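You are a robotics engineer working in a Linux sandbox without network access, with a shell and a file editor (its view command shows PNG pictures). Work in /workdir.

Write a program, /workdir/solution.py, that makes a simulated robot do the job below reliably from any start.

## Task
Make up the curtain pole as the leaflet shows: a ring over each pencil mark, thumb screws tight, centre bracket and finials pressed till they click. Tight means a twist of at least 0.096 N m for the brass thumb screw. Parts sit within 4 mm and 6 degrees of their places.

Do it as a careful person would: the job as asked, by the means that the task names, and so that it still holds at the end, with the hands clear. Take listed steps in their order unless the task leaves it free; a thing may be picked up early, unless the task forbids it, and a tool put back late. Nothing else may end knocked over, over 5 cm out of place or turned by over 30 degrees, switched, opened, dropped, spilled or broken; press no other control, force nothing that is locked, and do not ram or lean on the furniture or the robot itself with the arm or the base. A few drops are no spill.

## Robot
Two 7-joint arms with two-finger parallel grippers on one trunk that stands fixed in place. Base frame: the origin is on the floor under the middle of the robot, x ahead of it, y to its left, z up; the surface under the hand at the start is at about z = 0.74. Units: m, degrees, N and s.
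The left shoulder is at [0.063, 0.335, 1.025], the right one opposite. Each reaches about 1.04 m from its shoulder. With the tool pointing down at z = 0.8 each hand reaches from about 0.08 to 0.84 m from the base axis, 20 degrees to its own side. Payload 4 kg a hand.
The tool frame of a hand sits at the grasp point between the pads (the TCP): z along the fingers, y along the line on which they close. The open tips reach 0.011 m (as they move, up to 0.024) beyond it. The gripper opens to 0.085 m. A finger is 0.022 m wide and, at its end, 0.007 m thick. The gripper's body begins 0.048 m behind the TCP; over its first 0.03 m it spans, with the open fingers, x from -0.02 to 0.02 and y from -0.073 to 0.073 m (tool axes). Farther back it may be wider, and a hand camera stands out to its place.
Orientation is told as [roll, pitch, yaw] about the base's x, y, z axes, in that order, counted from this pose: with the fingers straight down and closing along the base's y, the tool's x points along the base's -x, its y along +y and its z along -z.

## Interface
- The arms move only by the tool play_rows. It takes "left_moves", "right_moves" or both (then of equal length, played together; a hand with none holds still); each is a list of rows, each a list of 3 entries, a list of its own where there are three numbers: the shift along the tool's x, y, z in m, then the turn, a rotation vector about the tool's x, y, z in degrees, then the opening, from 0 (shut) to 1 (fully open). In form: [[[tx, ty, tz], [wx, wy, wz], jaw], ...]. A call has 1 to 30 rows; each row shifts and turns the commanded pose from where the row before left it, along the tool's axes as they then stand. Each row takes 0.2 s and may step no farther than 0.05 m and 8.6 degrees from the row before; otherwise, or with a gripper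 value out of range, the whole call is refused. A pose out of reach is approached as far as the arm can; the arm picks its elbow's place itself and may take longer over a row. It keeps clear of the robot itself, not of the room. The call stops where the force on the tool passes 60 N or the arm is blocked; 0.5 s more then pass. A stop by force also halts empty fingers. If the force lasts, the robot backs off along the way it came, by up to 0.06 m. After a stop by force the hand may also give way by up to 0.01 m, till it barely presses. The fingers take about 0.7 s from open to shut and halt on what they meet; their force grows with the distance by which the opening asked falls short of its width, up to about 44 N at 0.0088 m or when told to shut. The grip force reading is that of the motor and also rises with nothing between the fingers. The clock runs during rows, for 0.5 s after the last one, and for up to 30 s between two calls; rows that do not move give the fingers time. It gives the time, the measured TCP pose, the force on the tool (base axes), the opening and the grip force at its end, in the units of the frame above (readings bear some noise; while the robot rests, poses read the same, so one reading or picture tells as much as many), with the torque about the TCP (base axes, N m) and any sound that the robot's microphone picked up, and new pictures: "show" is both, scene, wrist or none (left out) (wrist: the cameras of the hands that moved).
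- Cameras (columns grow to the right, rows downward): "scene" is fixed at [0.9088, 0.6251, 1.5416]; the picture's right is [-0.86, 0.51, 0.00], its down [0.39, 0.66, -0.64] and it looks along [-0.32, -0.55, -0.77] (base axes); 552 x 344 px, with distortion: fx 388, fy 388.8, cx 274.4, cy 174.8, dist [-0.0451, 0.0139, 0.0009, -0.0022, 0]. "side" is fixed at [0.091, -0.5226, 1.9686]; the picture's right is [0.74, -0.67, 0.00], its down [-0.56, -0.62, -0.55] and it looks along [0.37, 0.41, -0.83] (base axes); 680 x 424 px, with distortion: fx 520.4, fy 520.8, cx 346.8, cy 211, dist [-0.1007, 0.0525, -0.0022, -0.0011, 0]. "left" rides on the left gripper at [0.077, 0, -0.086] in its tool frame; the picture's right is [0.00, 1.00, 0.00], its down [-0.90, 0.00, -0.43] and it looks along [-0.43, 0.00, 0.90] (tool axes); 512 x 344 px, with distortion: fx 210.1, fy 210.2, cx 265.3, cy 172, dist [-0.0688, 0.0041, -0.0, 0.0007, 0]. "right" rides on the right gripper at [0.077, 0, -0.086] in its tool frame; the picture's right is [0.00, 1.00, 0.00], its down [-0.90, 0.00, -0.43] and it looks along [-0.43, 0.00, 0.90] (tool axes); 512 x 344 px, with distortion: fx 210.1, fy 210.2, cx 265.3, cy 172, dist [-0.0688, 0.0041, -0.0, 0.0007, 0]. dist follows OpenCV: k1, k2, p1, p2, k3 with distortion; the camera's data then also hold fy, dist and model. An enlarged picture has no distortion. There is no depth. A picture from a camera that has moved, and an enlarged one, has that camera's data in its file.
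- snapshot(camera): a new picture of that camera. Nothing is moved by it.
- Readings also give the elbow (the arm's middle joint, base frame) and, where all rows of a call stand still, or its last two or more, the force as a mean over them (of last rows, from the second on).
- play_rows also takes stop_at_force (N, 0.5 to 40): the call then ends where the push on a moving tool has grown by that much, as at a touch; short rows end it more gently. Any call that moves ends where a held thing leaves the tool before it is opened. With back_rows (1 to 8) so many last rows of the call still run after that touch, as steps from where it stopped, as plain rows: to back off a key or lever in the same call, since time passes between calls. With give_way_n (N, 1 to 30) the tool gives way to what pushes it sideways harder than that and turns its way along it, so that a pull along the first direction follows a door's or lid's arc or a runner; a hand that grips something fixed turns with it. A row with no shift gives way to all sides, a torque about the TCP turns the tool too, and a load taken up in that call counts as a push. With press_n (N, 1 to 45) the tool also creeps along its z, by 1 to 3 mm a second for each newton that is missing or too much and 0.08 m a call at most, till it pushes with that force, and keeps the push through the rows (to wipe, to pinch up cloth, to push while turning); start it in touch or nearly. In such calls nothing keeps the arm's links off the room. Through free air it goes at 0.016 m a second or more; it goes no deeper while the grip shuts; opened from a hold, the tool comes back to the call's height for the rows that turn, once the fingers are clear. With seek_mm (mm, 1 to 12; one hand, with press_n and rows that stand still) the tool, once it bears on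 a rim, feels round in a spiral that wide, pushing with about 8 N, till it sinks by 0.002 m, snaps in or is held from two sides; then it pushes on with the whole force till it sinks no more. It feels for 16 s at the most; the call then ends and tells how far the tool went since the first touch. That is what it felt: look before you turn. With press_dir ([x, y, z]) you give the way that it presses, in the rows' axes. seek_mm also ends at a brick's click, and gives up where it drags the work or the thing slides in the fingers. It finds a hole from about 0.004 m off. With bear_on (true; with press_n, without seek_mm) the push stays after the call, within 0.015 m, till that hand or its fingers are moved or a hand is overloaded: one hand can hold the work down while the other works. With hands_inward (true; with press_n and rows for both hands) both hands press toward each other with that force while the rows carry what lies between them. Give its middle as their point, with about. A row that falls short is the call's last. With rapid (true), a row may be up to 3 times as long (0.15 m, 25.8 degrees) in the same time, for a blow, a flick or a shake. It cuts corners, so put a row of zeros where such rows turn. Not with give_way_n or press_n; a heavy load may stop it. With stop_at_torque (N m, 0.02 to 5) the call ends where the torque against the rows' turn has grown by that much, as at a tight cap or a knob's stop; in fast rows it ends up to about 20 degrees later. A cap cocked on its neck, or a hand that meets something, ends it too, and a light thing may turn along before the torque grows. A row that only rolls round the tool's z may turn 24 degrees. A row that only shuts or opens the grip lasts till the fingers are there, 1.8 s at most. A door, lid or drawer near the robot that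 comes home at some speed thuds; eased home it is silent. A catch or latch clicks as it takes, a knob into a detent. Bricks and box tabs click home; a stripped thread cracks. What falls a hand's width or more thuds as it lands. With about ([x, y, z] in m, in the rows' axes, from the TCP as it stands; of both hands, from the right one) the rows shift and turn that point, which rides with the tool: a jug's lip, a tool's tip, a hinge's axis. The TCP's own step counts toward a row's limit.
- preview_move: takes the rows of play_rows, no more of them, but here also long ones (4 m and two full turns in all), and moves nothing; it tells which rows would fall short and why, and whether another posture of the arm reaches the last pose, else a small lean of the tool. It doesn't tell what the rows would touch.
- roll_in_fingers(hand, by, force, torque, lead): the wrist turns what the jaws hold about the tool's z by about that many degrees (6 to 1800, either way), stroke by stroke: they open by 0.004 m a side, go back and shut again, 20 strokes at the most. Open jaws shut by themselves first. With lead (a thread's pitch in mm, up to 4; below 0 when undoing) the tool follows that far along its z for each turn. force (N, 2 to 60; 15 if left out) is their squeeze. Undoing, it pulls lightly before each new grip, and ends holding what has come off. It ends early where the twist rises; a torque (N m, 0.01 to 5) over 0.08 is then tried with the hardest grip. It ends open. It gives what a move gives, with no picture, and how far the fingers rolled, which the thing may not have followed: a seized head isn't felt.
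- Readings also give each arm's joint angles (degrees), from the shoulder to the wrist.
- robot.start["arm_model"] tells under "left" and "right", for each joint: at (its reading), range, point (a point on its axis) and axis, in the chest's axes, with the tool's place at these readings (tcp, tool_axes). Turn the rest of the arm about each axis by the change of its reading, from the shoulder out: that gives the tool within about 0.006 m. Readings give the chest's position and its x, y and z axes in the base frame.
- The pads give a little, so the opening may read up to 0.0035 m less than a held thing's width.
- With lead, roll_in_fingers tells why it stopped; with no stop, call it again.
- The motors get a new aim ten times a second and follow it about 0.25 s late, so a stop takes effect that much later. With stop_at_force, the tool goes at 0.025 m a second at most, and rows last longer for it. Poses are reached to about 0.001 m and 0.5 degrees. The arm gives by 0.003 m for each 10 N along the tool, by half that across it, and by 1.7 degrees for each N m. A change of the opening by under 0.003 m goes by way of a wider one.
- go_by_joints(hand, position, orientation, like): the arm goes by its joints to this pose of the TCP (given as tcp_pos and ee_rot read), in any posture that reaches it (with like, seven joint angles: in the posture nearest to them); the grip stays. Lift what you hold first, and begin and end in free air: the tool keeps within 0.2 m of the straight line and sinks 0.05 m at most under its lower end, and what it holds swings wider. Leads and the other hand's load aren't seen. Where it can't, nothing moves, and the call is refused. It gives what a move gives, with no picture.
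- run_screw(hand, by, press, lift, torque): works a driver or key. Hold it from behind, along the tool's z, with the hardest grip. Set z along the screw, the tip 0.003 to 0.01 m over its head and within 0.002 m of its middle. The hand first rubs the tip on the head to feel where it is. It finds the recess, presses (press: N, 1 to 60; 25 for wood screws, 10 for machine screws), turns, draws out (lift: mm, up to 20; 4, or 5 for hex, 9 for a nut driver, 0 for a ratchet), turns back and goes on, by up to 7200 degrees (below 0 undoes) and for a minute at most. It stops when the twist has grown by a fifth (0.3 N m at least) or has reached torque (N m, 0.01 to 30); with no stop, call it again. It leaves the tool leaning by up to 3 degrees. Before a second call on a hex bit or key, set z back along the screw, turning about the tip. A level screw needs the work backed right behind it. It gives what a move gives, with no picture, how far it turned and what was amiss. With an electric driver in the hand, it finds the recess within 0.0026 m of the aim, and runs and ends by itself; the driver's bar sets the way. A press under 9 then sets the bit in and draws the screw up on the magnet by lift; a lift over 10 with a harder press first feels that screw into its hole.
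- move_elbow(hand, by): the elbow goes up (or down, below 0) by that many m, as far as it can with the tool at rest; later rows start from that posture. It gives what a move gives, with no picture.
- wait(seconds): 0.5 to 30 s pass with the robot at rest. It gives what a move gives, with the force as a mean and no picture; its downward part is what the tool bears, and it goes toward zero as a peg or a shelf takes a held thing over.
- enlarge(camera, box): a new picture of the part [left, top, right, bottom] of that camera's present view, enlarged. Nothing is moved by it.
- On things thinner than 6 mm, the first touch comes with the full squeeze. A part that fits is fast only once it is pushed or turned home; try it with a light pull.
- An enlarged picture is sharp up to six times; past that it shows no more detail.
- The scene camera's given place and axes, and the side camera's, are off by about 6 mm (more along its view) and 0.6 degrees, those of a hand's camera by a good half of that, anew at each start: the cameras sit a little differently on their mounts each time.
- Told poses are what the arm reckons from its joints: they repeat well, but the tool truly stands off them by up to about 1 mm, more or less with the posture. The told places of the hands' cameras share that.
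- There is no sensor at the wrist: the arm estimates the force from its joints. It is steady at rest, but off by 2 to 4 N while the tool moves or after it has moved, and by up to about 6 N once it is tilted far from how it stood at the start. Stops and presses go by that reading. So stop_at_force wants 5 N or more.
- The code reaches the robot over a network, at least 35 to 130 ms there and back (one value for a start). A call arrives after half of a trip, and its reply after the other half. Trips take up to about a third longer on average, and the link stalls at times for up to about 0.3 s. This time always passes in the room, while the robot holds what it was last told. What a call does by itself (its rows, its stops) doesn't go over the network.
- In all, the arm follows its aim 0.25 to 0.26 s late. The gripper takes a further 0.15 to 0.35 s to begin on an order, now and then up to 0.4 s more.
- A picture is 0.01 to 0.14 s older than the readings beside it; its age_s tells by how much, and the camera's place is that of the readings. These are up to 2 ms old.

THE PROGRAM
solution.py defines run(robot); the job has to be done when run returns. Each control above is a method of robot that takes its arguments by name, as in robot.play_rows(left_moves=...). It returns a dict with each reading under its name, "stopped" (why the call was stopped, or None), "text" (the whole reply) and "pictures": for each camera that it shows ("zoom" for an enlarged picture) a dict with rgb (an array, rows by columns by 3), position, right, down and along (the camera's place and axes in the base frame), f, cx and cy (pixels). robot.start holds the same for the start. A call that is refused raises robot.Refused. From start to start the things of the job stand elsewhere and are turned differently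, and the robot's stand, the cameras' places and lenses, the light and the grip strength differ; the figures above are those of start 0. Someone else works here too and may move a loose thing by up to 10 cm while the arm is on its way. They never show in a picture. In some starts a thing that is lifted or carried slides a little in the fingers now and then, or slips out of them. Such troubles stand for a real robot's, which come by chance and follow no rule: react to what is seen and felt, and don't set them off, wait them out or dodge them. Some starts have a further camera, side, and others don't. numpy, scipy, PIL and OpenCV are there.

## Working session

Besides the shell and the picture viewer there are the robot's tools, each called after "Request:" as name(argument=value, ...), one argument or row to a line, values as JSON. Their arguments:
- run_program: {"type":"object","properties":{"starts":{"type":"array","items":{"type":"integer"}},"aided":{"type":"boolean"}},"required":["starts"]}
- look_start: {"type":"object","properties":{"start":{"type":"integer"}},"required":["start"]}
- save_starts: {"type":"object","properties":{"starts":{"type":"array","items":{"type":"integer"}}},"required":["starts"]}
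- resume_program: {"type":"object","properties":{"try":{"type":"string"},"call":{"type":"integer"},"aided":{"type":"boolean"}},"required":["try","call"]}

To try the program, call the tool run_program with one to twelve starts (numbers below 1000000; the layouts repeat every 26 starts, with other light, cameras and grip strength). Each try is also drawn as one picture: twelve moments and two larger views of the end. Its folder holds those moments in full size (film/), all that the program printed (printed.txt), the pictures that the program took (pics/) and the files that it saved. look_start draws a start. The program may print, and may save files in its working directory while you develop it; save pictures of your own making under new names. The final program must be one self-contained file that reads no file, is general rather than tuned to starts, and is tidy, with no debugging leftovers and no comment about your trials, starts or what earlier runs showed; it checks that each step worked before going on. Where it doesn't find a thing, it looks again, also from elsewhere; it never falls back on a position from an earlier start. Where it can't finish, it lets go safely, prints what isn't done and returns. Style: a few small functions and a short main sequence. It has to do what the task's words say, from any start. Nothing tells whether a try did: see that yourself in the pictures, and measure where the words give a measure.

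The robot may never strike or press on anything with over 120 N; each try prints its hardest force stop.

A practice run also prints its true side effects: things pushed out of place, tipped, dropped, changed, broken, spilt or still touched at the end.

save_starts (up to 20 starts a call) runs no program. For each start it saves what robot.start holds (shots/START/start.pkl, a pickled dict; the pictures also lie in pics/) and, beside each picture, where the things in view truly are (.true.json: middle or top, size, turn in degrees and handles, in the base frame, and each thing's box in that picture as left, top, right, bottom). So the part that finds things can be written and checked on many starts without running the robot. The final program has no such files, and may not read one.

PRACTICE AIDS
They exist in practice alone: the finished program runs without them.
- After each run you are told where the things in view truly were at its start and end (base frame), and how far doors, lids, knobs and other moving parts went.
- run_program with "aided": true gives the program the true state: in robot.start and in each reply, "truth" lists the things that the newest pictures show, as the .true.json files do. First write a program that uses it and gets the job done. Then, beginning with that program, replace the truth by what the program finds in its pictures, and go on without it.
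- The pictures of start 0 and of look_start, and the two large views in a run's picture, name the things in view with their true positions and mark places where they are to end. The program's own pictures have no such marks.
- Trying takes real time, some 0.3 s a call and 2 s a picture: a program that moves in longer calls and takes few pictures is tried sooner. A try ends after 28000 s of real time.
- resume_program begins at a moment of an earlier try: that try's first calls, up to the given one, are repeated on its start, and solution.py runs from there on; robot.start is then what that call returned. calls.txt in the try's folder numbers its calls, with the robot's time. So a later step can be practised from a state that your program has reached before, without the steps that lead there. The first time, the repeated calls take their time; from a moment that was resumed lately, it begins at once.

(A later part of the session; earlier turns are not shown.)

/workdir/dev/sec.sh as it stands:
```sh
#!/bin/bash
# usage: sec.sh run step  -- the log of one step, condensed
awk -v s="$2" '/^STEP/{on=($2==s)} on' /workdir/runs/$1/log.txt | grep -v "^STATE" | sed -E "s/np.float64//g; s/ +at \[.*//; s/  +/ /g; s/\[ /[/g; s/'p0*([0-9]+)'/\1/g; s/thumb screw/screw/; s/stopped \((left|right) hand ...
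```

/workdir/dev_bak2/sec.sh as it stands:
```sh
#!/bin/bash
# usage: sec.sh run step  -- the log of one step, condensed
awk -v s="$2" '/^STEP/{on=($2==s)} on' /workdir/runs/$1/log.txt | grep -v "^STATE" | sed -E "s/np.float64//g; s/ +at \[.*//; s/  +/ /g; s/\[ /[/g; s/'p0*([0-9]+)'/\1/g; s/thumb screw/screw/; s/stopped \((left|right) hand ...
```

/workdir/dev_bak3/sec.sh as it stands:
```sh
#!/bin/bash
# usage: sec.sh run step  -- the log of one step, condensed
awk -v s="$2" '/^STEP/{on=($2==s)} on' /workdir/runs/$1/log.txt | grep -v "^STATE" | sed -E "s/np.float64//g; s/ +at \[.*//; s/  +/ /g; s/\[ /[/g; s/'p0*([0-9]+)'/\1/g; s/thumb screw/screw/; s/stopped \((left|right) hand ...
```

View /workdir/runs/037_start270/film.png

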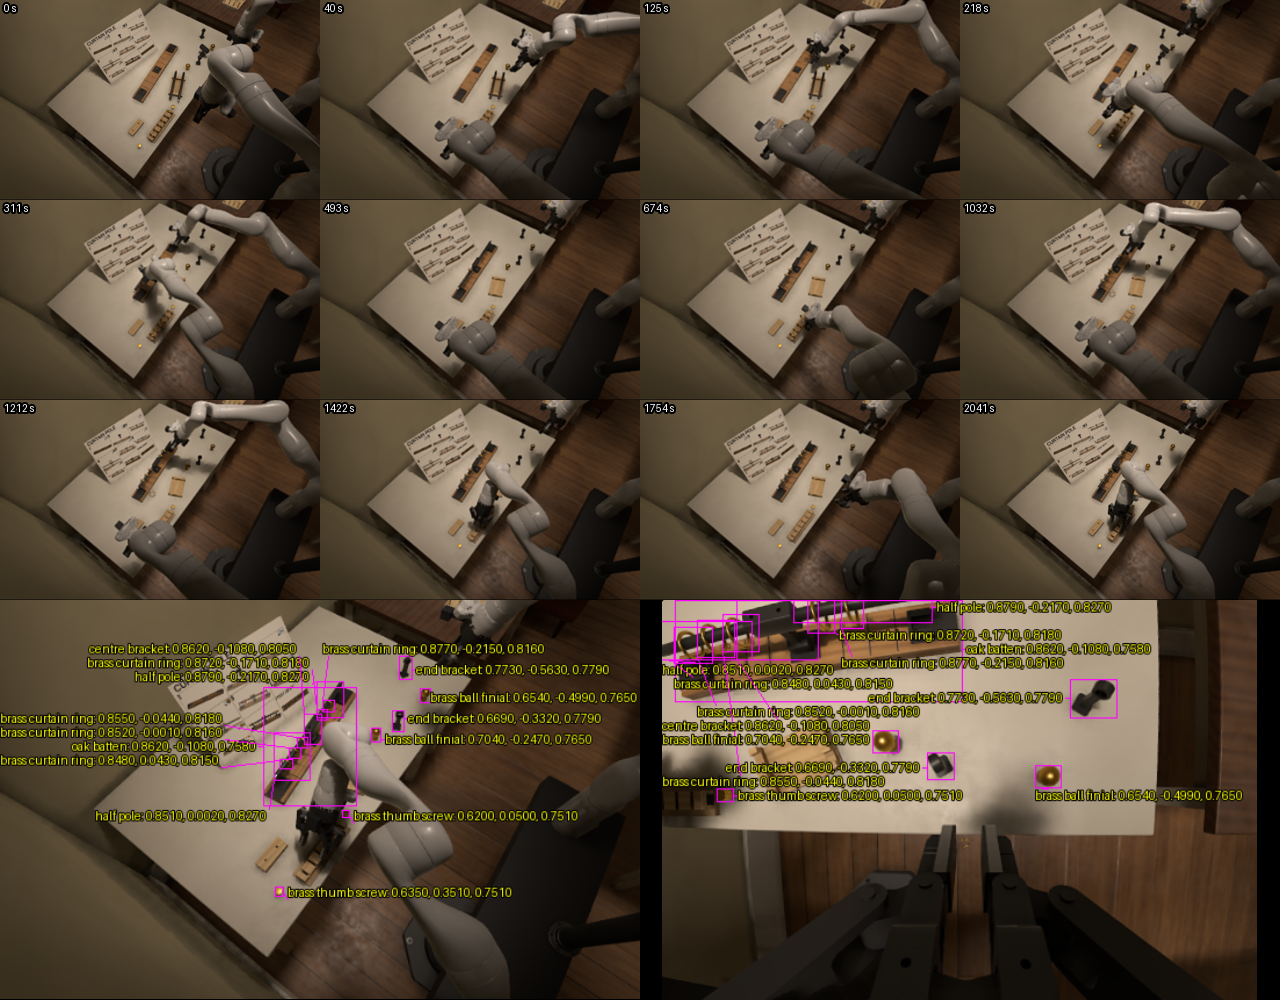

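```bash
cd /workdir/dev; L=../runs/037_start270/log.txt; for n in $(grep -n "^TROUBLE.*left the tool" $L | cut -d: -f1); do sed -n "$((n-24)),$((n+3))p" $L | grep -v "fit \|seam" | cut -c1-230; echo; done
```

```text
    PLACE ring True [ 4.1  0.3 -0.2] [ 0.1 -6.5 -0.8]
EXP r3 y152 d-6 gap -2.0 1 | z-0.89 x0.60 r-0.1 p2.0 / z-0.89 x0.34 r-0.3 p0.9 |  | roll -6.5
STEP 10 right ring 1
STATE 10 call 522 time 790.1 real 1230
  PLAN ring right grip 3 2.8 direct
  #523 796.9 go l0  [0.6005 0.38 1.0395] [-0.1 21.8 180.0] F [-0.1 0.2 -1.7]  g 0.0127 0.1 [-37, 24, -44, 89, 21, 53, -11]  
  #524 801.6 go r0  [0.5407 0.1995 0.8601] [0.0 29.9 -177.8] F [1.6 -1.5 0.4]  g 0.0127 0.1 [54, 54, -10, 64, 42, 52, -80]  
  #525 802.8 pl r1  [0.5409 0.1993 0.86] [0.0 29.9 -177.8] F [1.76 -1.17 0.27]  g 0.05 0.1   
  #527 804.3 pl r1  [0.5409 0.1993 0.8601] [0.0 29.9 -177.8] F [1.85 -1.09 0.32]  g 0.0188 0.1   
  #528 805.6 pl r4  [0.5751 0.2008 0.7998] [0.0 29.9 -178.3] F [0.3 -1.2 0.3]  g 0.0188 0.1   
  #530 806.5 pl r1  [0.5743 0.2021 0.7996] [0.7 29.8 -178.8] F [1.3 -0.8 0.0]  g 0.0188 0.1   
  #531 807.7 pl r1  [0.5744 0.2005 0.7994] [0.7 29.8 -178.8] F [1.47 -0.4 0.01]  g 0.0048 39.8   
  #533 809.2 pl r4  [0.5744 0.2006 0.8595] [0.7 29.7 -178.8] F [0.4 0.0 0.3]  g 0.0048 40.0   
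  #534 812.1 go r0  [0.7885 -0.1017 0.9236] [0.6 30.0 -176.0] F [2.6 -2.6 0.9]  g 0.0 35.3 [12, 51, -20, 60, 36, 46, -37] stopped (right hand): the held thing left the tool; the commanded pose is now the measured one {'stopped (ri
TROUBLE right ring 1 stopped (right hand): the held thing left the tool; the commanded pose is now the measured one ['hang_ring:1947', 'fetch:1536', 'carry:1468', 'travel:792', '<genexpr>:792']
STATE trouble534 call 534 time 812.1 real 1253
  #535 814.6 go r0  [0.5994 -0.3802 1.0406] [-0.1 22.2 -180.0] F [2.0 0.5 -0.4]  g 0.0 34.5 [-27, 20, -28, 90, 10, 50, -3]  
  #536 818.8 go l0  [0.6005 -0.0194 1.0304] [-0.2 24.9 179.8] F [-0.5 0.0 -0.8]  g 0.0127 0.1 [19, 40, -43, 67, 49, 70, -64]  

  #839 1228.6 pl r1  [0.8484 -0.2186 0.8397] [-0.3 18.8 -174.2] F [0.75 1.35 -1.16]  g 0.0127 0.0   
  #840 1229.8 pl r3  [0.829 -0.2216 0.8963] [-0.2 18.9 -174.1] F [1.3 0.1 -0.5]  g 0.0127 0.0   
  #841 1235.6 go r0  [0.7946 -0.2251 0.889] [0.2 54.8 -173.0] F [0.8 -0.1 -2.2]  g 0.0127 0.0 [-21, 59, -52, 96, 133, 37, -105]  
    PLACE ring True [-0.9 -0.   0. ] [0.3 7.5 0.2]
EXP r4 y-108 d-6 gap -1.2 0 | z-0.54 x0.46 r-0.1 p1.5 / z-0.58 x0.52 r-0.6 p1.2 |  | roll 7.5
STEP 12 right ring 3
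STATE 12 call 843 time 1235.6 real 1807
  PLAN ring left grip 39 46.4 RELAY
  #844 1249.5 go r0  [0.6001 -0.3799 1.04] [0.3 22.1 -180.0] F [1.7 -1.4 -0.7]  g 0.0127 0.1 [-46, 30, -63, 89, 36, 57, -23]  
  #845 1256.2 go l0  [0.7355 0.0506 0.8224] [0.0 -35.0 -5.5] F [-0.5 -0.6 -1.2]  g 0.0127 0.1 [15, 54, -24, 80, 71, 31, 104]  
  #846 1257.5 pl l1  [0.7355 0.0506 0.8225] [0.0 -35.0 -5.4] F [-0.63 -0.25 -1.52]  g 0.056 0.1   
  #848 1258.5 pl l1  [0.7355 0.0505 0.8225] [0.0 -35.0 -5.4] F [-0.3 -0.13 -1.83]  g 0.056 0.0   
  #849 1259.8 pl l4  [0.773 0.049 0.7643] [0.0 -34.3 -5.0] F [0.2 0.2 -2.2]  g 0.056 0.0   
  #851 1260.7 pl l1  [0.7727 0.0494 0.7643] [0.0 -34.4 -5.0] F [0.8 -0.1 -2.0]  g 0.056 0.0   
  #852 1261.5 pl l1  [0.7738 0.0494 0.7634] [0.0 -34.3 -5.0] F [0.8 -0.4 -1.9]  g 0.056 0.2   
  #853 1263.3 pl l1  [0.7743 0.0491 0.7644] [-0.2 -34.7 -4.8] F [-0.7 0.04 -0.83]  g 0.0416 42.3   
  #855 1264.8 pl l4  [0.7743 0.0491 0.8237] [-0.2 -34.7 -4.8] F [-0.4 0.0 -1.6]  g 0.0416 42.5   
  #856 1267.4 go l0  [0.5915 -0.2055 0.9807] [0.4 -35.3 -0.4] F [-1.8 -0.8 -1.3]  g 0.0036 1.9 [48, 54, -24, 46, 53, 70, 106] stopped (left hand): the held thing left the tool; the commanded pose is now the measured one {'heard': 
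TROUBLE right ring 3 stopped (left hand): the held thing left the tool; the commanded pose is now the measured one ['hang_ring:1947', 'fetch:1536', 'carry:1468', 'travel:792', '<genexpr>:792']
STATE trouble856 call 856 time 1267.4 real 1849
  #857 1268.4 pl l1  [0.5918 -0.2053 0.9818] [0.7 -35.6 -0.6] F [-0.32 -0.06 -1.43]  g 0.014 0.0   {'heard': 'thud'}
  #858 1273.0 go l0  [0.601 -0.1185 1.003] [-30.0 -2.9 87.7] F [-1.7 -1.5 -0.1]  g 0.014 0.1 [44, 44, -13, 57, 37, 65, 29]  
```

```bash
cd /workdir/dev; L=../runs/037_start275/log.txt; sed -n "1672,1720p" $L | grep -v "seam" | cut -c1-210; echo;  L=../runs/037_start283/log.txt; n=$(grep -n "^TROUBLE" $L | cut -d: -f1);  sed -n "$((n-42)),$((n+2))p" $L | grep -v "seam\|fit " | cut -c1-210
```

```text
    fit ring ['p0948'] d=[ 1.67 -0.05 -0.12] r=[-0.36  0.13  0.41] q=0.98 n=226 at [ 0.8059 -0.2237  0.8162]
  #949 1368.6 pl r1  [0.7517 -0.215 0.9051] [-0.4 18.1 170.1] F [0.63 0.03 -1.94]  g 0.0188 0.0   
  #950 1369.9 pl r4  [0.7757 -0.2188 0.8388] [0.0 17.9 170.7] F [0.6 0.5 -0.2]  g 0.0188 0.1   
    fit ring ['p0951'] d=[ 0.55  0.09 -0.2 ] r=[-0.   -0.01  0.35] q=0.98 n=226 at [ 0.8065 -0.2236  0.816 ]
  #952 1371.5 pl r1  [0.7751 -0.2188 0.8384] [0.0 17.9 170.7] F [0.85 1.07 -0.5]  g 0.0048 40.2   
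    fit ring ['p0953'] d=[ 0.   -0.29  0.01] r=[-0.49  0.1  -0.41] q=1.00 n=178 at [ 0.8065 -0.2238  0.816 ]
  #954 1372.4 pl r1  [0.7714 -0.218 0.8404] [-0.7 17.8 170.0] F [1.0 0.4 -1.5]  g 0.0048 39.4   
  #955 1373.1 pl r1  [0.7721 -0.2174 0.8413] [-0.7 17.8 170.0] F [0.9 0.3 -1.5]  g 0.0048 40.1   
    fit ring ['p0956'] d=[-0.2 -0.  -0.4] r=[-0.09  0.09 -0.06] q=0.98 n=170 at [ 0.8034 -0.2221  0.8193]
    fit ring ['p0956'] d=[-0.17  0.06 -1.82] r=[-0.19  1.77 -0.19] q=0.99 n=173 at [ 0.8033 -0.2221  0.8215]
    fit batten ['p0957'] d=[2.07 0.53 0.12] r=[0.   0.   0.03] q=0.97 n=396 at [ 0.8286 -0.0724  0.7398]
    fit half pole ['p0958'] d=[-0.03  0.02  0.04] r=[0.03 0.   0.49] q=0.97 n=95 at [ 0.8281 -0.0753  0.8301]
  #959 1375.5 pl r7  [0.7807 -0.2195 0.8457] [-0.7 0.9 169.7] F [1.6 -0.3 0.4]  g 0.0048 40.0   {'right hand out of reach, approached as far as the arm can': 'row 4 (row 4: joint 4 at its end (1 is at the shoul
    READY [-2.16 -1.    0.31] [  0.1 -18.   -0.1] -25.6
  #960 1376.4 pl r2  [0.7794 -0.2194 0.846] [-0.7 0.9 169.7] F [2.3 0.6 -0.7]  g 0.0048 39.9   {'right hand out of reach, approached as far as the arm can': 'row 1 (row 1: joint 4 at its end (1 is at the should
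    READY [-3.46 -1.13  0.61] [  0.1 -18.   -0.1] -30.2
  #961 1377.2 pl r2  [0.7786 -0.22 0.8459] [-0.9 0.5 169.6] F [1.8 -0.4 0.4]  g 0.0048 40.4   {'right hand out of reach, approached as far as the arm can': 'row 1 (row 1: joint 4 at its end (1 is at the shoulde
    READY [-4.36 -1.79  0.35] [  0.2 -17.6  -0.2] -32.9
  #962 1378.0 pl r2  [0.7785 -0.2195 0.8462] [-1.0 0.5 169.7] F [1.9 -0.4 0.2]  g 0.0048 40.0   {'right hand out of reach, approached as far as the arm can': 'row 1 (row 1: joint 4 at its end (1 is at the shoul
    READY [-4.54 -1.22  0.65] [  0.4 -17.6  -0.1] -33.6
  #963 1379.0 pl r2  [0.7773 -0.2195 0.8463] [-1.0 0.5 169.7] F [1.7 -0.4 -0.1]  g 0.0048 40.4   {'right hand out of reach, approached as far as the arm can': 'row 1 (row 1: joint 4 at its end (1 is at the shou
    READY [-5.72 -1.43  0.75] [  0.4 -17.6  -0.1] -37.7
  #964 1379.8 pl r2  [0.7763 -0.2189 0.8464] [-1.2 0.1 169.7] F [1.6 -0.3 0.3]  g 0.0048 39.3   {'right hand out of reach, approached as far as the arm can': 'row 1 (row 1: joint 4 at its end (1 is at the shoul
    fit ring ['p0965'] d=[0.06 0.02 0.27] r=[ 0.06 -0.1  -0.12] q=1.00 n=160 at [ 0.7997 -0.2226  0.8155]
    fit ring ['p0965'] d=[0.32 0.05 0.04] r=[ 0.04 -1.56 -0.18] q=1.00 n=161 at [ 0.7995 -0.2225  0.8151]
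    READY [-6.77 -0.95  0.2 ] [  0.6 -17.1  -0.1] -40.9
  #966 1380.8 pl r2  [0.7762 -0.2191 0.8464] [-1.2 0.0 169.7] F [1.7 0.3 0.4]  g 0.0048 40.4   {'right hand out of reach, approached as far as the arm can': 'row 1 (row 1: joint 4 at its end (1 is at the should
    READY [-7.11 -1.06  0.12] [  0.6 -17.   -0.1] -42.0
  #967 1381.5 pl r2  [0.7758 -0.2203 0.8466] [-0.9 -0.1 169.7] F [1.5 -0.1 -0.5]  g 0.0048 39.8   {'right hand out of reach, approached as far as the arm can': 'row 1 (row 1: joint 4 at its end (1 is at the sho
    READY [-7.35 -2.48  0.27] [  0.3 -16.9  -0. ] -42.8
  #968 1382.5 pl r2  [0.7753 -0.2196 0.8463] [-1.2 -0.3 169.7] F [1.8 -0.2 1.1]  g 0.0048 40.1   {'right hand out of reach, approached as far as the arm can': 'row 1 (row 1: joint 4 at its end (1 is at the shou
    READY [-8.07 -1.71 -0.1 ] [  0.6 -16.7  -0.1] -45.1
  #969 1383.2 pl r2  [0.7745 -0.2201 0.8465] [-1.2 -0.4 169.7] F [1.6 0.2 0.4]  g 0.0048 40.0   {'right hand out of reach, approached as far as the arm can': 'row 1 (row 1: joint 4 at its end (1 is at the shoul
    READY [-8.83 -2.34  0.05] [  0.6 -16.6  -0.1] -47.6
  #970 1384.1 pl r2  [0.7736 -0.2201 0.8463] [-1.1 -0.5 169.6] F [1.0 0.8 0.9]  g 0.0048 40.0   {'right hand out of reach, approached as far as the arm can': 'row 1 (row 1: joint 4 at its end (1 is at the shoul
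    fit ring ['p0971'] d=[-0.09  0.06  0.16] r=[-0.03 -0.22 -0.15] q=1.00 n=127 at [ 0.7966 -0.2234  0.815 ]
    fit ring ['p0971'] d=[ 0.59  0.1  -0.56] r=[-0.11 -2.33 -0.27] q=1.00 n=131 at [ 0.7965 -0.2234  0.8148]
  #972 1385.9 pl r1  [0.7738 -0.2203 0.8455] [-1.1 -0.5 169.7] F [1.17 0.94 0.44]  g 0.0127 0.1   
  #973 1391.8 pl r13  [0.6981 -0.2156 0.794] [-40.8 87.4 131.5] F [1.4 -2.0 0.9]  g 0.0127 0.1  stopped in row 13 (right hand): the force on the tool passed its limit at 69 N (the readings are from after the st
TROUBLE right ring 3 stopped in row 13 (right hand): the force on the tool passed its limit at 69 N (the readings are from after the stop); the commanded pose is now the measured one ['hang_ring:1952', 'confirm
STATE trouble973 call 973 time 1391.8 real 2041
  #974 1394.4 pl r6 {'stop_at_force': 15} [0.6489 -0.208 0.7937] [-82.9 88.2 89.4] F [2.4 -1.9 4.9]  g 0.0127 0.1   {'stops so far': '1, the hardest at 69 N'}
  #975 1396.6 go r0  [0.6286 -0.2078 0.9902] [-84.6 88.1 87.8] F [2.1 -2.8 0.1]  g 0.0127 0.0 [65, 59, 47, 134, -36, -66, -34]  {'stops so far': '1, the hardest at 69 N'}
  #976 1400.3 go r0  [0.6575 -0.2411 0.8303] [-13.5 35.2 157.6] F [2.1 -0.5 -0.2]  g 0.0127 0.1 [19, 39, 10, 112, -12, -8, -19]  {'stops so far': '1, the hardest at 69 N'}
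  #977 1404.0 go r0  [0.6 -0.3798 1.0401] [0.0 22.0 179.9] F [1.7 0.0 0.4]  g 0.0127 0.0 [-25, 20, -25, 90, 10, 50, -2]  {'stops so far': '1, the hardest at 69 N'}
  #978 1407.5 go l0  [0.6005 -0.0202 1.0303] [-0.1 24.7 179.8] F [1.4 -0.2 -0.5]  g 0.0127 0.1 [19, 40, -43, 67, 48, 70, -64]  {'stops so far': '1, the hardest at 69 N'}

  #747 990.4 pl r2  [0.8303 -0.2836 0.8479] [1.2 10.3 -179.9] F [1.3 0.4 0.5]  g 0.0047 34.2   
  #748 992.4 pl r6  [0.8267 -0.1963 0.8507] [1.1 10.6 -179.9] F [1.4 1.3 1.0]  g 0.0047 34.0   
  #752 994.0 pl r3  [0.8255 -0.196 0.8427] [1.1 10.2 180.0] F [0.7 0.6 4.1]  g 0.0047 34.5   
    READY [-0.76 -0.21  1.98] [-0.  -0.6 -0.1] -3.3
  #753 994.8 pl r1  [0.8254 -0.196 0.8426] [1.0 10.2 180.0] F [0.9 -0.1 4.4]  g 0.0047 34.2   
    READY [-0.86 -0.16  1.88] [ 0.1 -0.6 -0.1] -3.6
  #754 995.6 pl r1  [0.8254 -0.196 0.8418] [1.0 10.1 180.0] F [1.5 -0.6 4.6]  g 0.0047 34.0   
    READY [-0.9  -0.16  1.03] [ 0.1 -0.5 -0.1] -3.7
  #755 996.5 pl r1  [0.8244 -0.1963 0.841] [1.0 9.9 -179.5] F [2.5 -0.5 2.9]  g 0.0047 33.7   
    READY [-1.99 -0.2   0.13] [ 0.1 -0.3  0.4] -7.3
  #756 997.3 pl r1  [0.8243 -0.1963 0.8409] [1.1 9.9 -179.5] F [1.6 -0.2 3.4]  g 0.0047 33.5   {'right hand out of reach, approached as far as the arm can': 'row 1 (row 1: joint 4 at its end (1 is at the should
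    READY [-2.09 -0.25  0.03] [-0.  -0.3  0.4] -7.7
  #757 998.1 pl r1  [0.8248 -0.196 0.8408] [1.0 10.0 -180.0] F [1.3 0.0 3.8]  g 0.0047 33.9   
    READY [-0.77 -0.34  0.2 ] [-0.1 -7.  -0.2] -9.7
  #759 999.0 pl r1  [0.8248 -0.196 0.8408] [1.0 10.0 -180.0] F [1.0 0.1 3.7]  g 0.0047 34.2   {'right hand out of reach, approached as far as the arm can': 'row 1 (row 1: joint 4 at its end (1 is at the shoulde
    READY [-0.9  -0.26  0.17] [-0.1 -7.  -0.2] -10.2
  #760 999.8 pl r1  [0.8242 -0.1961 0.841] [0.7 9.8 179.9] F [1.9 0.4 3.2]  g 0.0047 34.1   {'right hand out of reach, approached as far as the arm can': 'row 1 (row 1: joint 4 at its end (1 is at the shoulder)
    READY [-1.6  -0.24  0.27] [ 0.2 -6.8 -0.3] -12.4
  #761 1000.6 pl r1  [0.8239 -0.1961 0.8409] [0.7 9.7 179.9] F [1.3 0.8 2.9]  g 0.0047 33.7   {'right hand out of reach, approached as far as the arm can': 'row 1 (row 1: joint 4 at its end (1 is at the shoulde
    READY [-1.94 -0.23  0.12] [ 0.2 -6.7 -0.3] -13.6
  #762 1001.7 pl r1  [0.8226 -0.1961 0.8407] [0.7 9.7 -180.0] F [1.8 2.5 3.2]  g 0.0047 34.1   {'right hand out of reach, approached as far as the arm can': 'row 1 (row 1: joint 4 at its end (1 is at the should
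    READY [-3.24 -0.16 -0.08] [ 0.2 -6.7 -0.2] -18.1
  #763 1002.7 pl r1  [0.8226 -0.1962 0.8407] [0.7 9.7 -180.0] F [1.6 2.2 3.0]  g 0.0047 33.7   {'right hand out of reach, approached as far as the arm can': 'row 1 (row 1: joint 4 at its end (1 is at the should
  #765 1004.4 pl r1  [0.8222 -0.1967 0.8388] [0.7 9.3 -179.9] F [1.31 0.73 1.41]  g 0.0127 0.1   
  #766 1006.4 pl r3  [0.7711 -0.1985 0.8745] [-0.6 30.6 179.2] F [1.5 0.6 1.2]  g 0.0127 0.0   
TROUBLE right ring 3 the right hand fell short ['hang_ring:1950', 'lower_ring:2251', 'let_go:1444']
STATE trouble766 call 766 time 1006.4 real 1550
  #767 1009.0 go r0  [0.5993 -0.3801 1.0402] [-0.2 22.3 179.7] F [2.6 0.4 0.5]  g 0.0127 0.0 [-26, 20, -26, 90, 10, 50, -2]  
```

```bash
cd /workdir/dev; L=../runs/037_start275/log.txt; sed -n "1660,1712p" $L | grep "seam\|p09[4-7].*ring\|fit ring" | cut -c1-150; grep -c "out of reach" ../runs/03[0-7]*/log.txt | grep -v ":0"; grep -h "seam" ../runs/03[5-7]*/log.txt | awk '{a=$2<0?-$2:$2; b=(a>=30)?"30+":(a>=20)?"20-30":(a>=10)?"10-20":"<10"; s=($3>0.18)?"acc":"rej"; c[b" "s]++} END{for(k in c) print k,c[k]}' | sort; cat b_kin.py; ./sec.sh 037_start275 4 | grep -v "^ *fit batten" | cut -c1-200 | sed -n 1,75p
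```

```text
    fit ring ['p0945'] d=[ 0.73 -0.69  0.2 ] r=[ 0.34 -0.    0.17] q=0.69 n=215 at [ 0.7989 -0.2227  0.8162]
    fit ring ['p0945'] d=[0.14 0.02 0.03] r=[ 0.    0.   -0.03] q=0.01 n=158 at [ 0.8048 -0.2149  0.8161]
    fit ring ['p0945'] d=[0.37 0.81 0.08] r=[ 0.06  0.   -0.65] q=0.02 n=164 at [ 0.8024 -0.2299  0.8161]
    fit ring ['p0945'] d=[ 0. -0.  0.] r=[ 0.  0. -0.] q=0.00 n=150 at [ 0.8061 -0.207   0.816 ]
    fit ring ['p0945'] d=[-0.1   0.74 -0.03] r=[-0.96 -0.   -0.42] q=0.17 n=149 at [ 0.8005 -0.2377  0.816 ]
    fit ring ['p0945'] d=[-0.09  0.18 -0.02] r=[ 0.02  0.   -0.14] q=0.01 n=148 at [ 0.8074 -0.199   0.816 ]
    fit ring ['p0945'] d=[-0.03  0.21 -0.01] r=[-0.07 -0.   -0.06] q=0.03 n=145 at [ 0.7991 -0.2462  0.816 ]
    seam -33.5 0.18
    fit ring ['p0948'] d=[ 1.67 -0.05 -0.12] r=[-0.36  0.13  0.41] q=0.98 n=226 at [ 0.8059 -0.2237  0.8162]
    fit ring ['p0951'] d=[ 0.55  0.09 -0.2 ] r=[-0.   -0.01  0.35] q=0.98 n=226 at [ 0.8065 -0.2236  0.816 ]
    fit ring ['p0953'] d=[ 0.   -0.29  0.01] r=[-0.49  0.1  -0.41] q=1.00 n=178 at [ 0.8065 -0.2238  0.816 ]
    fit ring ['p0956'] d=[-0.2 -0.  -0.4] r=[-0.09  0.09 -0.06] q=0.98 n=170 at [ 0.8034 -0.2221  0.8193]
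    fit ring ['p0956'] d=[-0.17  0.06 -1.82] r=[-0.19  1.77 -0.19] q=0.99 n=173 at [ 0.8033 -0.2221  0.8215]
    seam -35.0 0.27
    fit ring ['p0965'] d=[0.06 0.02 0.27] r=[ 0.06 -0.1  -0.12] q=1.00 n=160 at [ 0.7997 -0.2226  0.8155]
    fit ring ['p0965'] d=[0.32 0.05 0.04] r=[ 0.04 -1.56 -0.18] q=1.00 n=161 at [ 0.7995 -0.2225  0.8151]
    seam -2.0 0.16
    fit ring ['p0971'] d=[-0.09  0.06  0.16] r=[-0.03 -0.22 -0.15] q=1.00 n=127 at [ 0.7966 -0.2234  0.815 ]
    fit ring ['p0971'] d=[ 0.59  0.1  -0.56] r=[-0.11 -2.33 -0.27] q=1.00 n=131 at [ 0.7965 -0.2234  0.8148]
    seam -13.5 0.16
../runs/031_start157/log.txt:3
../runs/031_start167/log.txt:1
../runs/031_start168/log.txt:5
../runs/032_start204/log.txt:2
../runs/032_start205/log.txt:2
../runs/033_start221/log.txt:3
../runs/033_start231/log.txt:1
../runs/034_start245/log.txt:1
../runs/034_start257/log.txt:1
../runs/035_start245/log.txt:1
../runs/035_start257/log.txt:1
../runs/036_start245/log.txt:1
../runs/037_start261/log.txt:3
../runs/037_start270/log.txt:3
../runs/037_start275/log.txt:13
../runs/037_start283/log.txt:8
10-20 acc 11
10-20 rej 4
20-30 rej 5
30+ acc 2
30+ rej 21
<10 acc 696
<10 rej 6
# ---------------------------------------------------------------- arm kinematics

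UPPER_ARM, FOREARM, WRIST_TO_TCP = 0.4207, 0.3143, 0.3095
JOINT_LOW = np.array([-175, -126, -175, 2, -175, -117, -175.0])
JOINT_HIGH = np.array([175, 126, 175, 145, 175, 117, 175.0])
JOINT_SIGNS = {"left": np.array([-1, 1, 1, 1, 1, 1, 1]), "right": np.array([1, 1, -1, 1, -1, 1, -1])}
SHOULDERS = {"left": np.array([0.06, 0.33, 1.025]), "right": np.array([0.06, -0.33, 1.025])}
OUTWARD = {"left": 1, "right": -1}
SWIVELS = np.arange(-40.0, 81.0, 10.0)


def _spin(axis, a):
    R = np.zeros(a.shape + (3, 3))
    i, j = (axis + 1) % 3, (axis + 2) % 3
    R[..., axis, axis] = 1
    R[..., i, i] = R[..., j, j] = np.cos(a)
    R[..., j, i], R[..., i, j] = np.sin(a), -np.sin(a)
    return R


def forward(side, joints):
    """Elbows, wrists and tool poses for an array of joint angles."""
    a = np.radians(joints) * JOINT_SIGNS[side]
    R = _spin(2, a[..., 0]) @ _spin(1, a[..., 1])
    elbow = SHOULDERS[side] + UPPER_ARM * R[..., 2]
    R = R @ _spin(2, a[..., 2]) @ _spin(1, a[..., 3])
    wrist = elbow + FOREARM * R[..., 2]
    R = R @ _spin(2, a[..., 4]) @ _spin(1, a[..., 5]) @ _spin(2, a[..., 6] + np.pi)
    T = np.zeros(R.shape[:-2] + (4, 4))
    T[..., :3, :3], T[..., :3, 3], T[..., 3, 3] = R, wrist + WRIST_TO_TCP * R[..., 2], 1
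    return elbow, wrist, T


def postures(side, T):
    """Joint angles that reach T, for each swivel of the elbow and either bend of the wrist, and their strain."""
    wrist = T[:3, 3] - WRIST_TO_TCP * T[:3, 2] - SHOULDERS[side]
    d = np.linalg.norm(wrist)
    line = wrist / d
    along = min((UPPER_ARM ** 2 - FOREARM ** 2 + d * d) / (2 * d), UPPER_ARM - 1e-6)
    up = unit(Z - line * line[2])
    out = OUTWARD[side] * np.cross(up, line)
    s = np.radians(SWIVELS)[:, None]
    elbow = along * line + np.sqrt(UPPER_ARM ** 2 - along ** 2) * (np.cos(s) * up + np.sin(s) * out)
    a1, a2 = np.arctan2(elbow[:, 1], elbow[:, 0]), np.arccos(elbow[:, 2] / UPPER_ARM)
    R = _spin(2, a1) @ _spin(1, a2)
    fore = np.einsum("nji,nj->ni", R, unit(wrist - elbow))
    a3, a4 = np.arctan2(fore[:, 1], fore[:, 0]), np.arccos(np.clip(fore[:, 2], -1, 1))
    M = np.swapaxes(R @ _spin(2, a3) @ _spin(1, a4), 1, 2) @ T[:3, :3] @ np.diag([-1.0, -1, 1])
    a5, a6 = np.arctan2(M[:, 1, 2], M[:, 0, 2]), np.arccos(np.clip(M[:, 2, 2], -1, 1))
    a7 = np.arctan2(M[:, 2, 1], -M[:, 2, 0])
    a = np.vstack([np.c_[a1, a2, a3, a4, a5, a6, a7], np.c_[a1, a2, a3, a4, a5 + np.pi, -a6, a7 + np.pi]])
    joints = (np.degrees(a) * JOINT_SIGNS[side] + 180) % 360 - 180
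    margin = np.minimum(joints - JOINT_LOW, JOINT_HIGH - joints)
    strain = (np.clip(1 - margin / [40, 25, 40, 35, 50, 25, 60], 0, None) ** 2).sum(1) * 3
    strain += (np.tile(SWIVELS - 15, 2) / 60) ** 2 + (np.clip(np.abs(joints[:, 2]) - 50, 0, None) / 60) ** 2
    strain += 4 * np.clip(1 - joints[:, 5] / 25, 0, 1.2) ** 2
    strain[(margin < [5, 5, 5, 8, 8, 5, 12]).any(1) | (d > UPPER_ARM + FOREARM - 0.004)] = np.inf
    return joints, strain


def strain_at(side, T):
    return postures(side, T)[1].min()


STEP 4 right half pole
 PLAN half pole right grip 1 0.7 direct
 #149 329.7 go l0 [0.5999 0.3802 1.0402] [-0.2 21.8 -179.9] F [2.1 -1.4 0.1] g 0.0237 0.1 [-44, 28, -58, 89, 32, 56, -20] 
 #150 334.3 go r0 [0.6258 -0.0788 0.8467] [-0.1 15.1 -85.8] F [0.6 -0.3 0.3] g 0.0 30.2 [0, 55, -36, 68, 17, 59, 64] 
 #151 335.9 pl r1 [0.6256 -0.0786 0.8475] [-0.1 15.1 -85.8] F [0.29 -0.89 0.31] g 0.0504 0.0 
 fit half pole [152] d=[0.83 1.72 -0.01] r=[-0. -0. 0.57] q=0.81 n=140
 #153 337.2 pl r1 [0.6256 -0.0786 0.8475] [-0.1 15.1 -85.8] F [0.11 -1.04 0.34] g 0.0304 0.1 
 #154 338.7 pl r4 [0.6249 -0.0589 0.779] [-0.1 15.1 -85.4] F [1.5 0.3 0.0] g 0.0304 0.2 
 fit half pole [155] d=[0.08 0.34 -0.02] r=[-0. -0. 0.06] q=0.89 n=119
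 #156 340.0 pl r1 [0.6249 -0.0589 0.7795] [-0.1 15.1 -85.4] F [1.68 0.44 0.17] g 0.0155 43.1 
 fit half pole [157] d=[0.47 -0.05 -0.01] r=[-0. -0. 0.43] q=0.90 n=72
 #158 341.5 pl r4 [0.6249 -0.0589 0.8403] [0.0 15.1 -85.3] F [0.9 -0.8 -1.2] g 0.0155 42.9 
 #159 343.1 go r0 [0.6048 -0.0588 0.9908] [-0.2 14.9 -85.5] F [0.1 0.4 -0.8] g 0.0155 42.8 [7, 44, -27, 58, 5, 76, 67] 
 #160 344.8 go r0 [0.7936 -0.213 0.8853] [10.4 14.7 -97.9] F [-0.5 -0.3 -0.4] g 0.0155 42.8 [-2, 61, -21, 42, 8, 66, 72] 
 fit half pole [161] d=[0.19 -0.33 -0.36] r=[0.05 0.55 0. ] q=0.94 n=110
 fit half pole [161] d=[0.01 -0.29 0.65] r=[0.21 3.34 0. ] q=0.95 n=106
 #163 346.6 pl l1 [0.5999 0.3802 1.0398] [0.2 22.1 -179.7] F [1.82 0.29 0.86] g 0.0 34.6 
 #164 349.9 go l0 [0.8247 0.1654 0.8522] [0.2 19.7 169.9] F [0.9 -1.6 0.4] g 0.0 34.4 [6, 64, -23, 41, 25, 58, -12] 
 #165 351.8 pl l3 [0.8444 0.162 0.7972] [0.1 20.0 169.4] F [2.1 -0.8 0.4] g 0.0 34.6 
 #166 353.9 pl l8 {'press_n': 25, 'bear_on': True} [0.8481 0.1615 0.7897] [0.1 21.0 169.5] F [-4.2 -0.4 15.13] g 0.0 32.9 
 #167 355.7 pl r2 [0.7929 -0.2115 0.8446] [10.2 14.4 -98.4] F [0.5 -0.2 0.1] g 0.0155 43.2 
 fit half pole [168] d=[0.1 -0.1 -0.17] r=[-0.01 0.36 0.09] q=0.95 n=109
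 fit half pole [168] d=[0.05 -0.09 1.24] r=[0.03 2.54 0.09] q=0.95 n=109
 #170 358.1 pl r10 {'stop_at_force': 14} [0.7974 -0.1985 0.8447] [10.2 13.7 -98.8] F [1.5 0.0 0.4] g 0.0155 43.3 stopped in row 8 (right hand): the force on the tool changed by as much as was asked; t
 fit half pole [172] d=[0.06 -0.04 -0.24] r=[0. 0.34 0.01] q=0.93 n=97
 fit half pole [172] d=[-0.06 -0.04 0.32] r=[0.02 2.13 0.02] q=0.93 n=96
 SHORT [1.291 33.6156 -0.5675]
 #173 359.6 pl r1 [0.7958 -0.2069 0.8448] [10.7 14.2 -97.8] F [0.6 0.0 -0.9] g 0.0155 42.7 
 fit half pole [174] d=[0.05 -0.06 -0.22] r=[-0.01 0.36 0.05] q=0.94 n=105
 fit half pole [174] d=[-0.19 -0.08 0.87] r=[0.03 2.22 0.08] q=0.94 n=102
 #176 360.6 pl r1 [0.7969 -0.2068 0.8434] [10.2 13.6 -98.0] F [-0.1 -0.2 -0.9] g 0.0155 42.9 
 #177 361.5 pl r1 [0.7978 -0.2072 0.8438] [10.3 13.6 -98.5] F [0.9 -0.4 -1.1] g 0.0155 42.5 
 #178 363.3 pl r9 {'stop_at_force': 14} [0.8 -0.1977 0.8436] [10.1 12.7 -98.8] F [-0.4 -1.5 -0.5] g 0.0155 42.3 stopped in row 6 (right hand): the force on the tool changed by as much as was asked; th
 fit half pole [180] d=[0.08 -0.04 -0.33] r=[0.01 0.43 -0.03] q=0.90 n=102
 fit half pole [180] d=[0.02 -0. 0.2 ] r=[0.02 2.49 -0.09] q=0.91 n=99
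 SHORT [-0.1429 32.6284 0.2022]
 #181 364.3 pl r1 [0.7977 -0.2065 0.8436] [10.4 13.8 -97.7] F [0.8 -0.5 0.6] g 0.0155 43.3 
 fit half pole [182] d=[0.06 -0.01 -0.24] r=[0.01 0.4 -0.03] q=0.95 n=102
 fit half pole [182] d=[-0.12 -0.03 0.75] r=[0.02 2.35 -0.01] q=0.94 n=100
 #184 365.4 pl r1 [0.799 -0.2071 0.8444] [10.3 12.9 -98.3] F [0.5 -0.7 0.4] g 0.0155 42.6 
 #185 366.2 pl r1 [0.799 -0.2076 0.8431] [10.2 12.9 -98.2] F [-0.1 -0.2 0.6] g 0.0155 42.7 
 #186 368.0 pl r9 {'stop_at_force': 14} [0.8017 -0.1975 0.8427] [10.1 12.2 -98.5] F [0.7 -0.2 -0.7] g 0.0155 42.8 stopped in row 6 (right hand): the force on the tool changed by as much as was asked; 
 fit half pole [188] d=[0.08 0. -0.36] r=[-0.01 0.42 0.03] q=0.90 n=97
 fit half pole [188] d=[0.09 -0. -0.1 ] r=[-0.01 2.2 0.04] q=0.94 n=98
 SHORT [0.6203 32.5834 0.3135]
 #189 369.6 pl l2 [0.8493 0.1663 0.7925] [-0.1 20.4 169.9] F [1.3 -1.4 -0.7] g 0.0 35.2 
TROUBLE right half pole the half pole does not go in ['fit_pole:1790']
 #190 372.7 pl r7 {'stop_at_force': 15} [0.7932 -0.2126 0.8859] [10.3 15.0 -97.9] F [0.8 0.0 -1.2] g 0.0155 43.1 
 #191 376.0 pl l6 {'stop_at_force': 15} [0.832 0.1691 0.8396] [0.0 20.4 170.0] F [-0.5 -1.0 -0.3] g 0.0 34.4 
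 #192 380.8 go r0 [0.6006 -0.3799 1.0401] [0.1 22.0 -179.8] F [0.9 0.8 -1.2] g 0.0155 42.4 [-7, 18, 0, 90, -3, 50, 8] 
 #193 383.4 go l0 [0.6001 -0.0202 1.0295] [0.0 24.8 -179.7] F [0.7 -2.3 -0.6] g 0.0 34.0 [40, 34, -1, 68, 19, 60, -48] 
 #195 385.0 go l0 [0.6 0.1206 1.0298] [0.1 24.8 179.8] F [0.6 -1.3 1.4] g 0.0 34.9 [27, 23, 0, 86, 14, 50, -34] 
 #197 387.1 go l0 [0.6003 0.2599 1.0295] [0.1 24.9 -179.8] F [0.3 -1.9 -0.1] g 0.0 34.7 [9, 17, -1, 95, 6, 44, -13] 
 #199 389.3 go l0 [0.6004 0.3997 1.0301] [0.1 24.9 -179.8] F [-0.1 -2.2 -0.1] g 0.0 34.4 [-12, 17, -2, 94, -5, 44, 12] 
 #201 393.5 go l0 [0.485 0.2398 1.0296] [0.0 32.9 -179.8] F [1.2 -1.1 0.0] g 0.0 34.5 [-53, 6, -76, 118, 33, 33, -45] 
 #203 397.2 go l0 [0.4855 0.0402 1.0296] [0.1 32.8 179.9] F [0.6 -1.9 0.3] g 0.0 34.7 [10, 23, -53, 101, 56, 58, -86] 
 #205 401.8 go l0 [0.6001 0.3796 1.0395] [0.1 21.9 -179.9] F [0.9 -2.0 0.8] g 0.0 34.4 [-37, 24, -44, 89, 21, 52, -12] 
 #206 404.9 go r0 [0.6001 -0.0999 1.0299] [-0.1 24.7 179.8] F [0.3 -1.0 0.1] g 0.0155 42.5 [30, 24, 2, 84, 14, 51, -36] 
 #208 406.8 go r0 [0.6002 -0.2402 1.0305] [-0.2 25.0 179.8] F [-0.5 0.2 0.1] g 0.0155 42.8 [13, 18, 1, 94, 7, 44, -16] 
 #210 409.0 go r0 [0.6006 -0.3801 1.0299] [-0.2 25.0 179.8] F [-0.5 0.8 0.9] g 0.0155 42.3 [-8, 17, 0, 95, -4, 43, 9] 
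 #212 411.0 go r0 [0.6 -0.5209 1.0297] [-0.2 25.0 179.7] F [0.6 1.2 -0.3] g 0.0155 43.4 [-26, 22, -1, 88, -13, 48, 32] 
 #214 413.0 go r0 [0.4845 -0.5002 1.0304] [-0.4 32.8 179.7] F [0.6 -0.3 -0.3] g 0.0155 42.8 [-36, 5, -2, 114, -30, 37, 54] 
 #216 418.9 go r0 [0.4851 -0.1994 1.0304] [0.2 33.2 179.9] F [0.1 -0.7 -0.2] g 0.0155 42.8 [23, 2, -4, 118, 28, 33, -47] 
 batten 0.87 [0.827 -0.072 0.758] False 0
 fit ring rack [198, 202] d=[0.5 -0.66 0.02] r=[-0. -0. -0.55] q=0.93 n=361
 ring rack 0.88 [0.584 0.258 0.756] False 0
 fit ring [196, 202] d=[-1.02 0.36 -0. ] r=[-0. 0. 0.92] q=0.75 n=181
 fit ring [202, 198] d=[0.13 0.67 -0.01] r=[0. 0. 0.95] q=0.69 n=181
 fit ring [202, 198] d=[-0.39 0.29 0.01] r=[-0. 0. 0.92] q=0.64 n=202
 fit ring [198, 202] d=[-0.51 -0.14 -0.01] r=[-0. -0. 0.18] q=0.71 n=180
 fit ring [198, 202] d=[0.06 0.14 -0.02] r=[-0. 0. 0.27] q=0.64 n=205
 fit ring [200, 198] d=[-0.11 0.17 -0.01] r=[-0. 0. 0.89] q=0.73 n=206
 slots [0.55, 0.58, 0.53, 0.54, 0.52, 0.45]
 fit pole cradle [207, 194] d=[-0.27 -0.69 0.01] r=[-0. -0. 0.35] q=0.49 n=276
 pole cradle 0.83 [0.599 -0.072 0.752] False 0
```

```bash
cd /workdir/dev; cat off.sh y_off.py; for r in ../runs/03[5-7]*/; do echo -n "$r "; grep -h " seam" $r/log.txt | awk '{print $3}' | sort -n | awk '{a[NR]=$1} END{print NR, a[1], a[int(NR*0.05)+1], a[int(NR*.25)], a[int(NR/2)], a[NR]}'; done; grep " seam" ../runs/03[5-7]*/log.txt | awk '$4<=0.2 || $3>12 || $3<-12' | sed 's/..\/runs\///; s/\/log.txt://' | awk '{printf "%s %s %s; ", $1,$3,$4}'
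```

```text
#!/bin/bash
# usage: off.sh script.py [extra files]  -- runs script after the library
cd /workdir/dev; s=$1; shift
cat [a-k]_*.py y_mock.py y_draw.py $s > /tmp/off_$$.py; python3 /tmp/off_$$.py "$@"
import pickle,sys,types
np.set_printoptions(precision=4,suppress=True,linewidth=170)
CAMERA_AS_TOLD=shift(0.077,0,-0.086)@pose(R=np.array([[0,1,0],[-0.9033,0,-0.429],[-0.429,0,0.9033]]).T)
CAMERA_AS_TOLD[:3,:3]=Rotation.from_matrix(CAMERA_AS_TOLD[:3,:3]).as_matrix()
def fake(): return types.SimpleNamespace(camera=CAMERA_AS_TOLD.copy(),gap=0.085)
def load(f,arm):
    d=pickle.load(open(f,'rb')); arm.gap=d.get('gap',0.085); p=Picture(d,arm); p.name=f.split('/')[-1]; p.d=d; return p
def draw(p,items,scale=2,blind=True,gamma=0.7):
    im=cv2.resize((255*(p.rgb/255)**gamma).astype('u1'),None,fx=scale,fy=scale,interpolation=cv2.INTER_CUBIC)
    if blind:
        cs,_=cv2.findContours(p.blind,cv2.RETR_LIST,cv2.CHAIN_APPROX_NONE); cv2.drawContours(im,[c*scale for c in cs],-1,(0,128,255),1)
    for layers,T in items:
        pts,n,c=outline(p,layers,T)
        for u in p.pixels(apply(p.view@T,pts)): cv2.circle(im,tuple(np.round(((u+0.5)*scale-0.5)*16).astype(int)),12,(0,255,0),-1,cv2.LINE_AA,4)
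    cv2.putText(im,getattr(p,'name',''),(4,14),0,0.5,(255,0,255),1)
    return im
def sheet(ims,cols=2,out='/workdir/pics/m.png'):
    h=max(i.shape[0] for i in ims);w=max(i.shape[1] for i in ims)
    M=np.zeros((h*((len(ims)+cols-1)//cols),w*cols,3),'u1')
    for k,i in enumerate(ims): M[k//cols*h:k//cols*h+i.shape[0],k%cols*w:k%cols*w+i.shape[1]]=i
    cv2.imwrite(out,M[...,::-1])
../runs/035_start238/ 56 0.2 0.31 0.43 0.54 1.26
../runs/035_start245/ 54 0.41 0.45 0.64 0.78 1.39
../runs/035_start252/ 57 0.17 0.21 0.32 0.46 1.03
../runs/035_start257/ 33 0.6 0.66 0.73 0.84 1.53
../runs/036_start238/ 78 0.05 0.08 0.47 0.64 1.22
../runs/036_start245/ 78 0.47 0.49 0.73 0.91 1.42
../runs/036_start252/ 78 0.2 0.25 0.4 0.49 1.0
../runs/037_start261/ 79 0.41 0.47 0.59 0.89 1.53
../runs/037_start270/ 66 0.36 0.4 0.5 0.77 1.24
../runs/037_start275/ 85 0.04 0.05 0.21 0.5 1.17
../runs/037_start283/ 81 0.16 0.23 0.41 0.51 1.11
035_start238 14.0 0.2; 035_start238 12.000000000000002 0.3; 035_start245 13.0 0.52; 035_start252 9.5 0.17; 036_start238 -35.0 0.14; 036_start238 -35.0 0.14; 036_start238 -35.0 0.14; 036_start238 -35.0 0.11; 036_start238 -19.5 0.05; 036_start238 -20.0 0.08; 036_start238 -35.0 0.09; 036_start238 -35.0 0.1; 036_start238 -22.0 0.08; 036_start238 -35.0 0.11; 036_start238 -24.000000000000004 0.05; 036_start238 -28.0 0.05; 036_start238 -35.0 0.12; 036_start252 -9.5 0.2; 037_start275 -35.0 0.05; 037_start275 4.0 0.05; 037_start275 -8.5 0.06; 037_start275 -35.0 0.07; 037_start275 -27.0 0.05; 037_start275 -34.5 0.04; 037_start275 -35.0 0.04; 037_start275 -34.5 0.06; 037_start275 -34.0 0.04; 037_start275 -33.0 0.05; 037_start275 -35.0 0.05; 037_start275 10.5 0.06; 037_start275 10.0 0.06; 037_start275 -35.0 0.06; 037_start275 -35.0 0.05; 037_start275 -35.0 0.09; 037_start275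 -35.0 0.07; 037_start275 -33.5 0.18; 037_start275 -35.0 0.27; 037_start275 -2.0 0.16; 037_start275 -13.5 0.16; 037_start275 -35.0 0.57; 037_start283 -6.5 0.16; 037_start283 -4.0 0.19; 037_start283 -3.0000000000000004 0.17; 037_start283 -14.500000000000002 0.69; 
```

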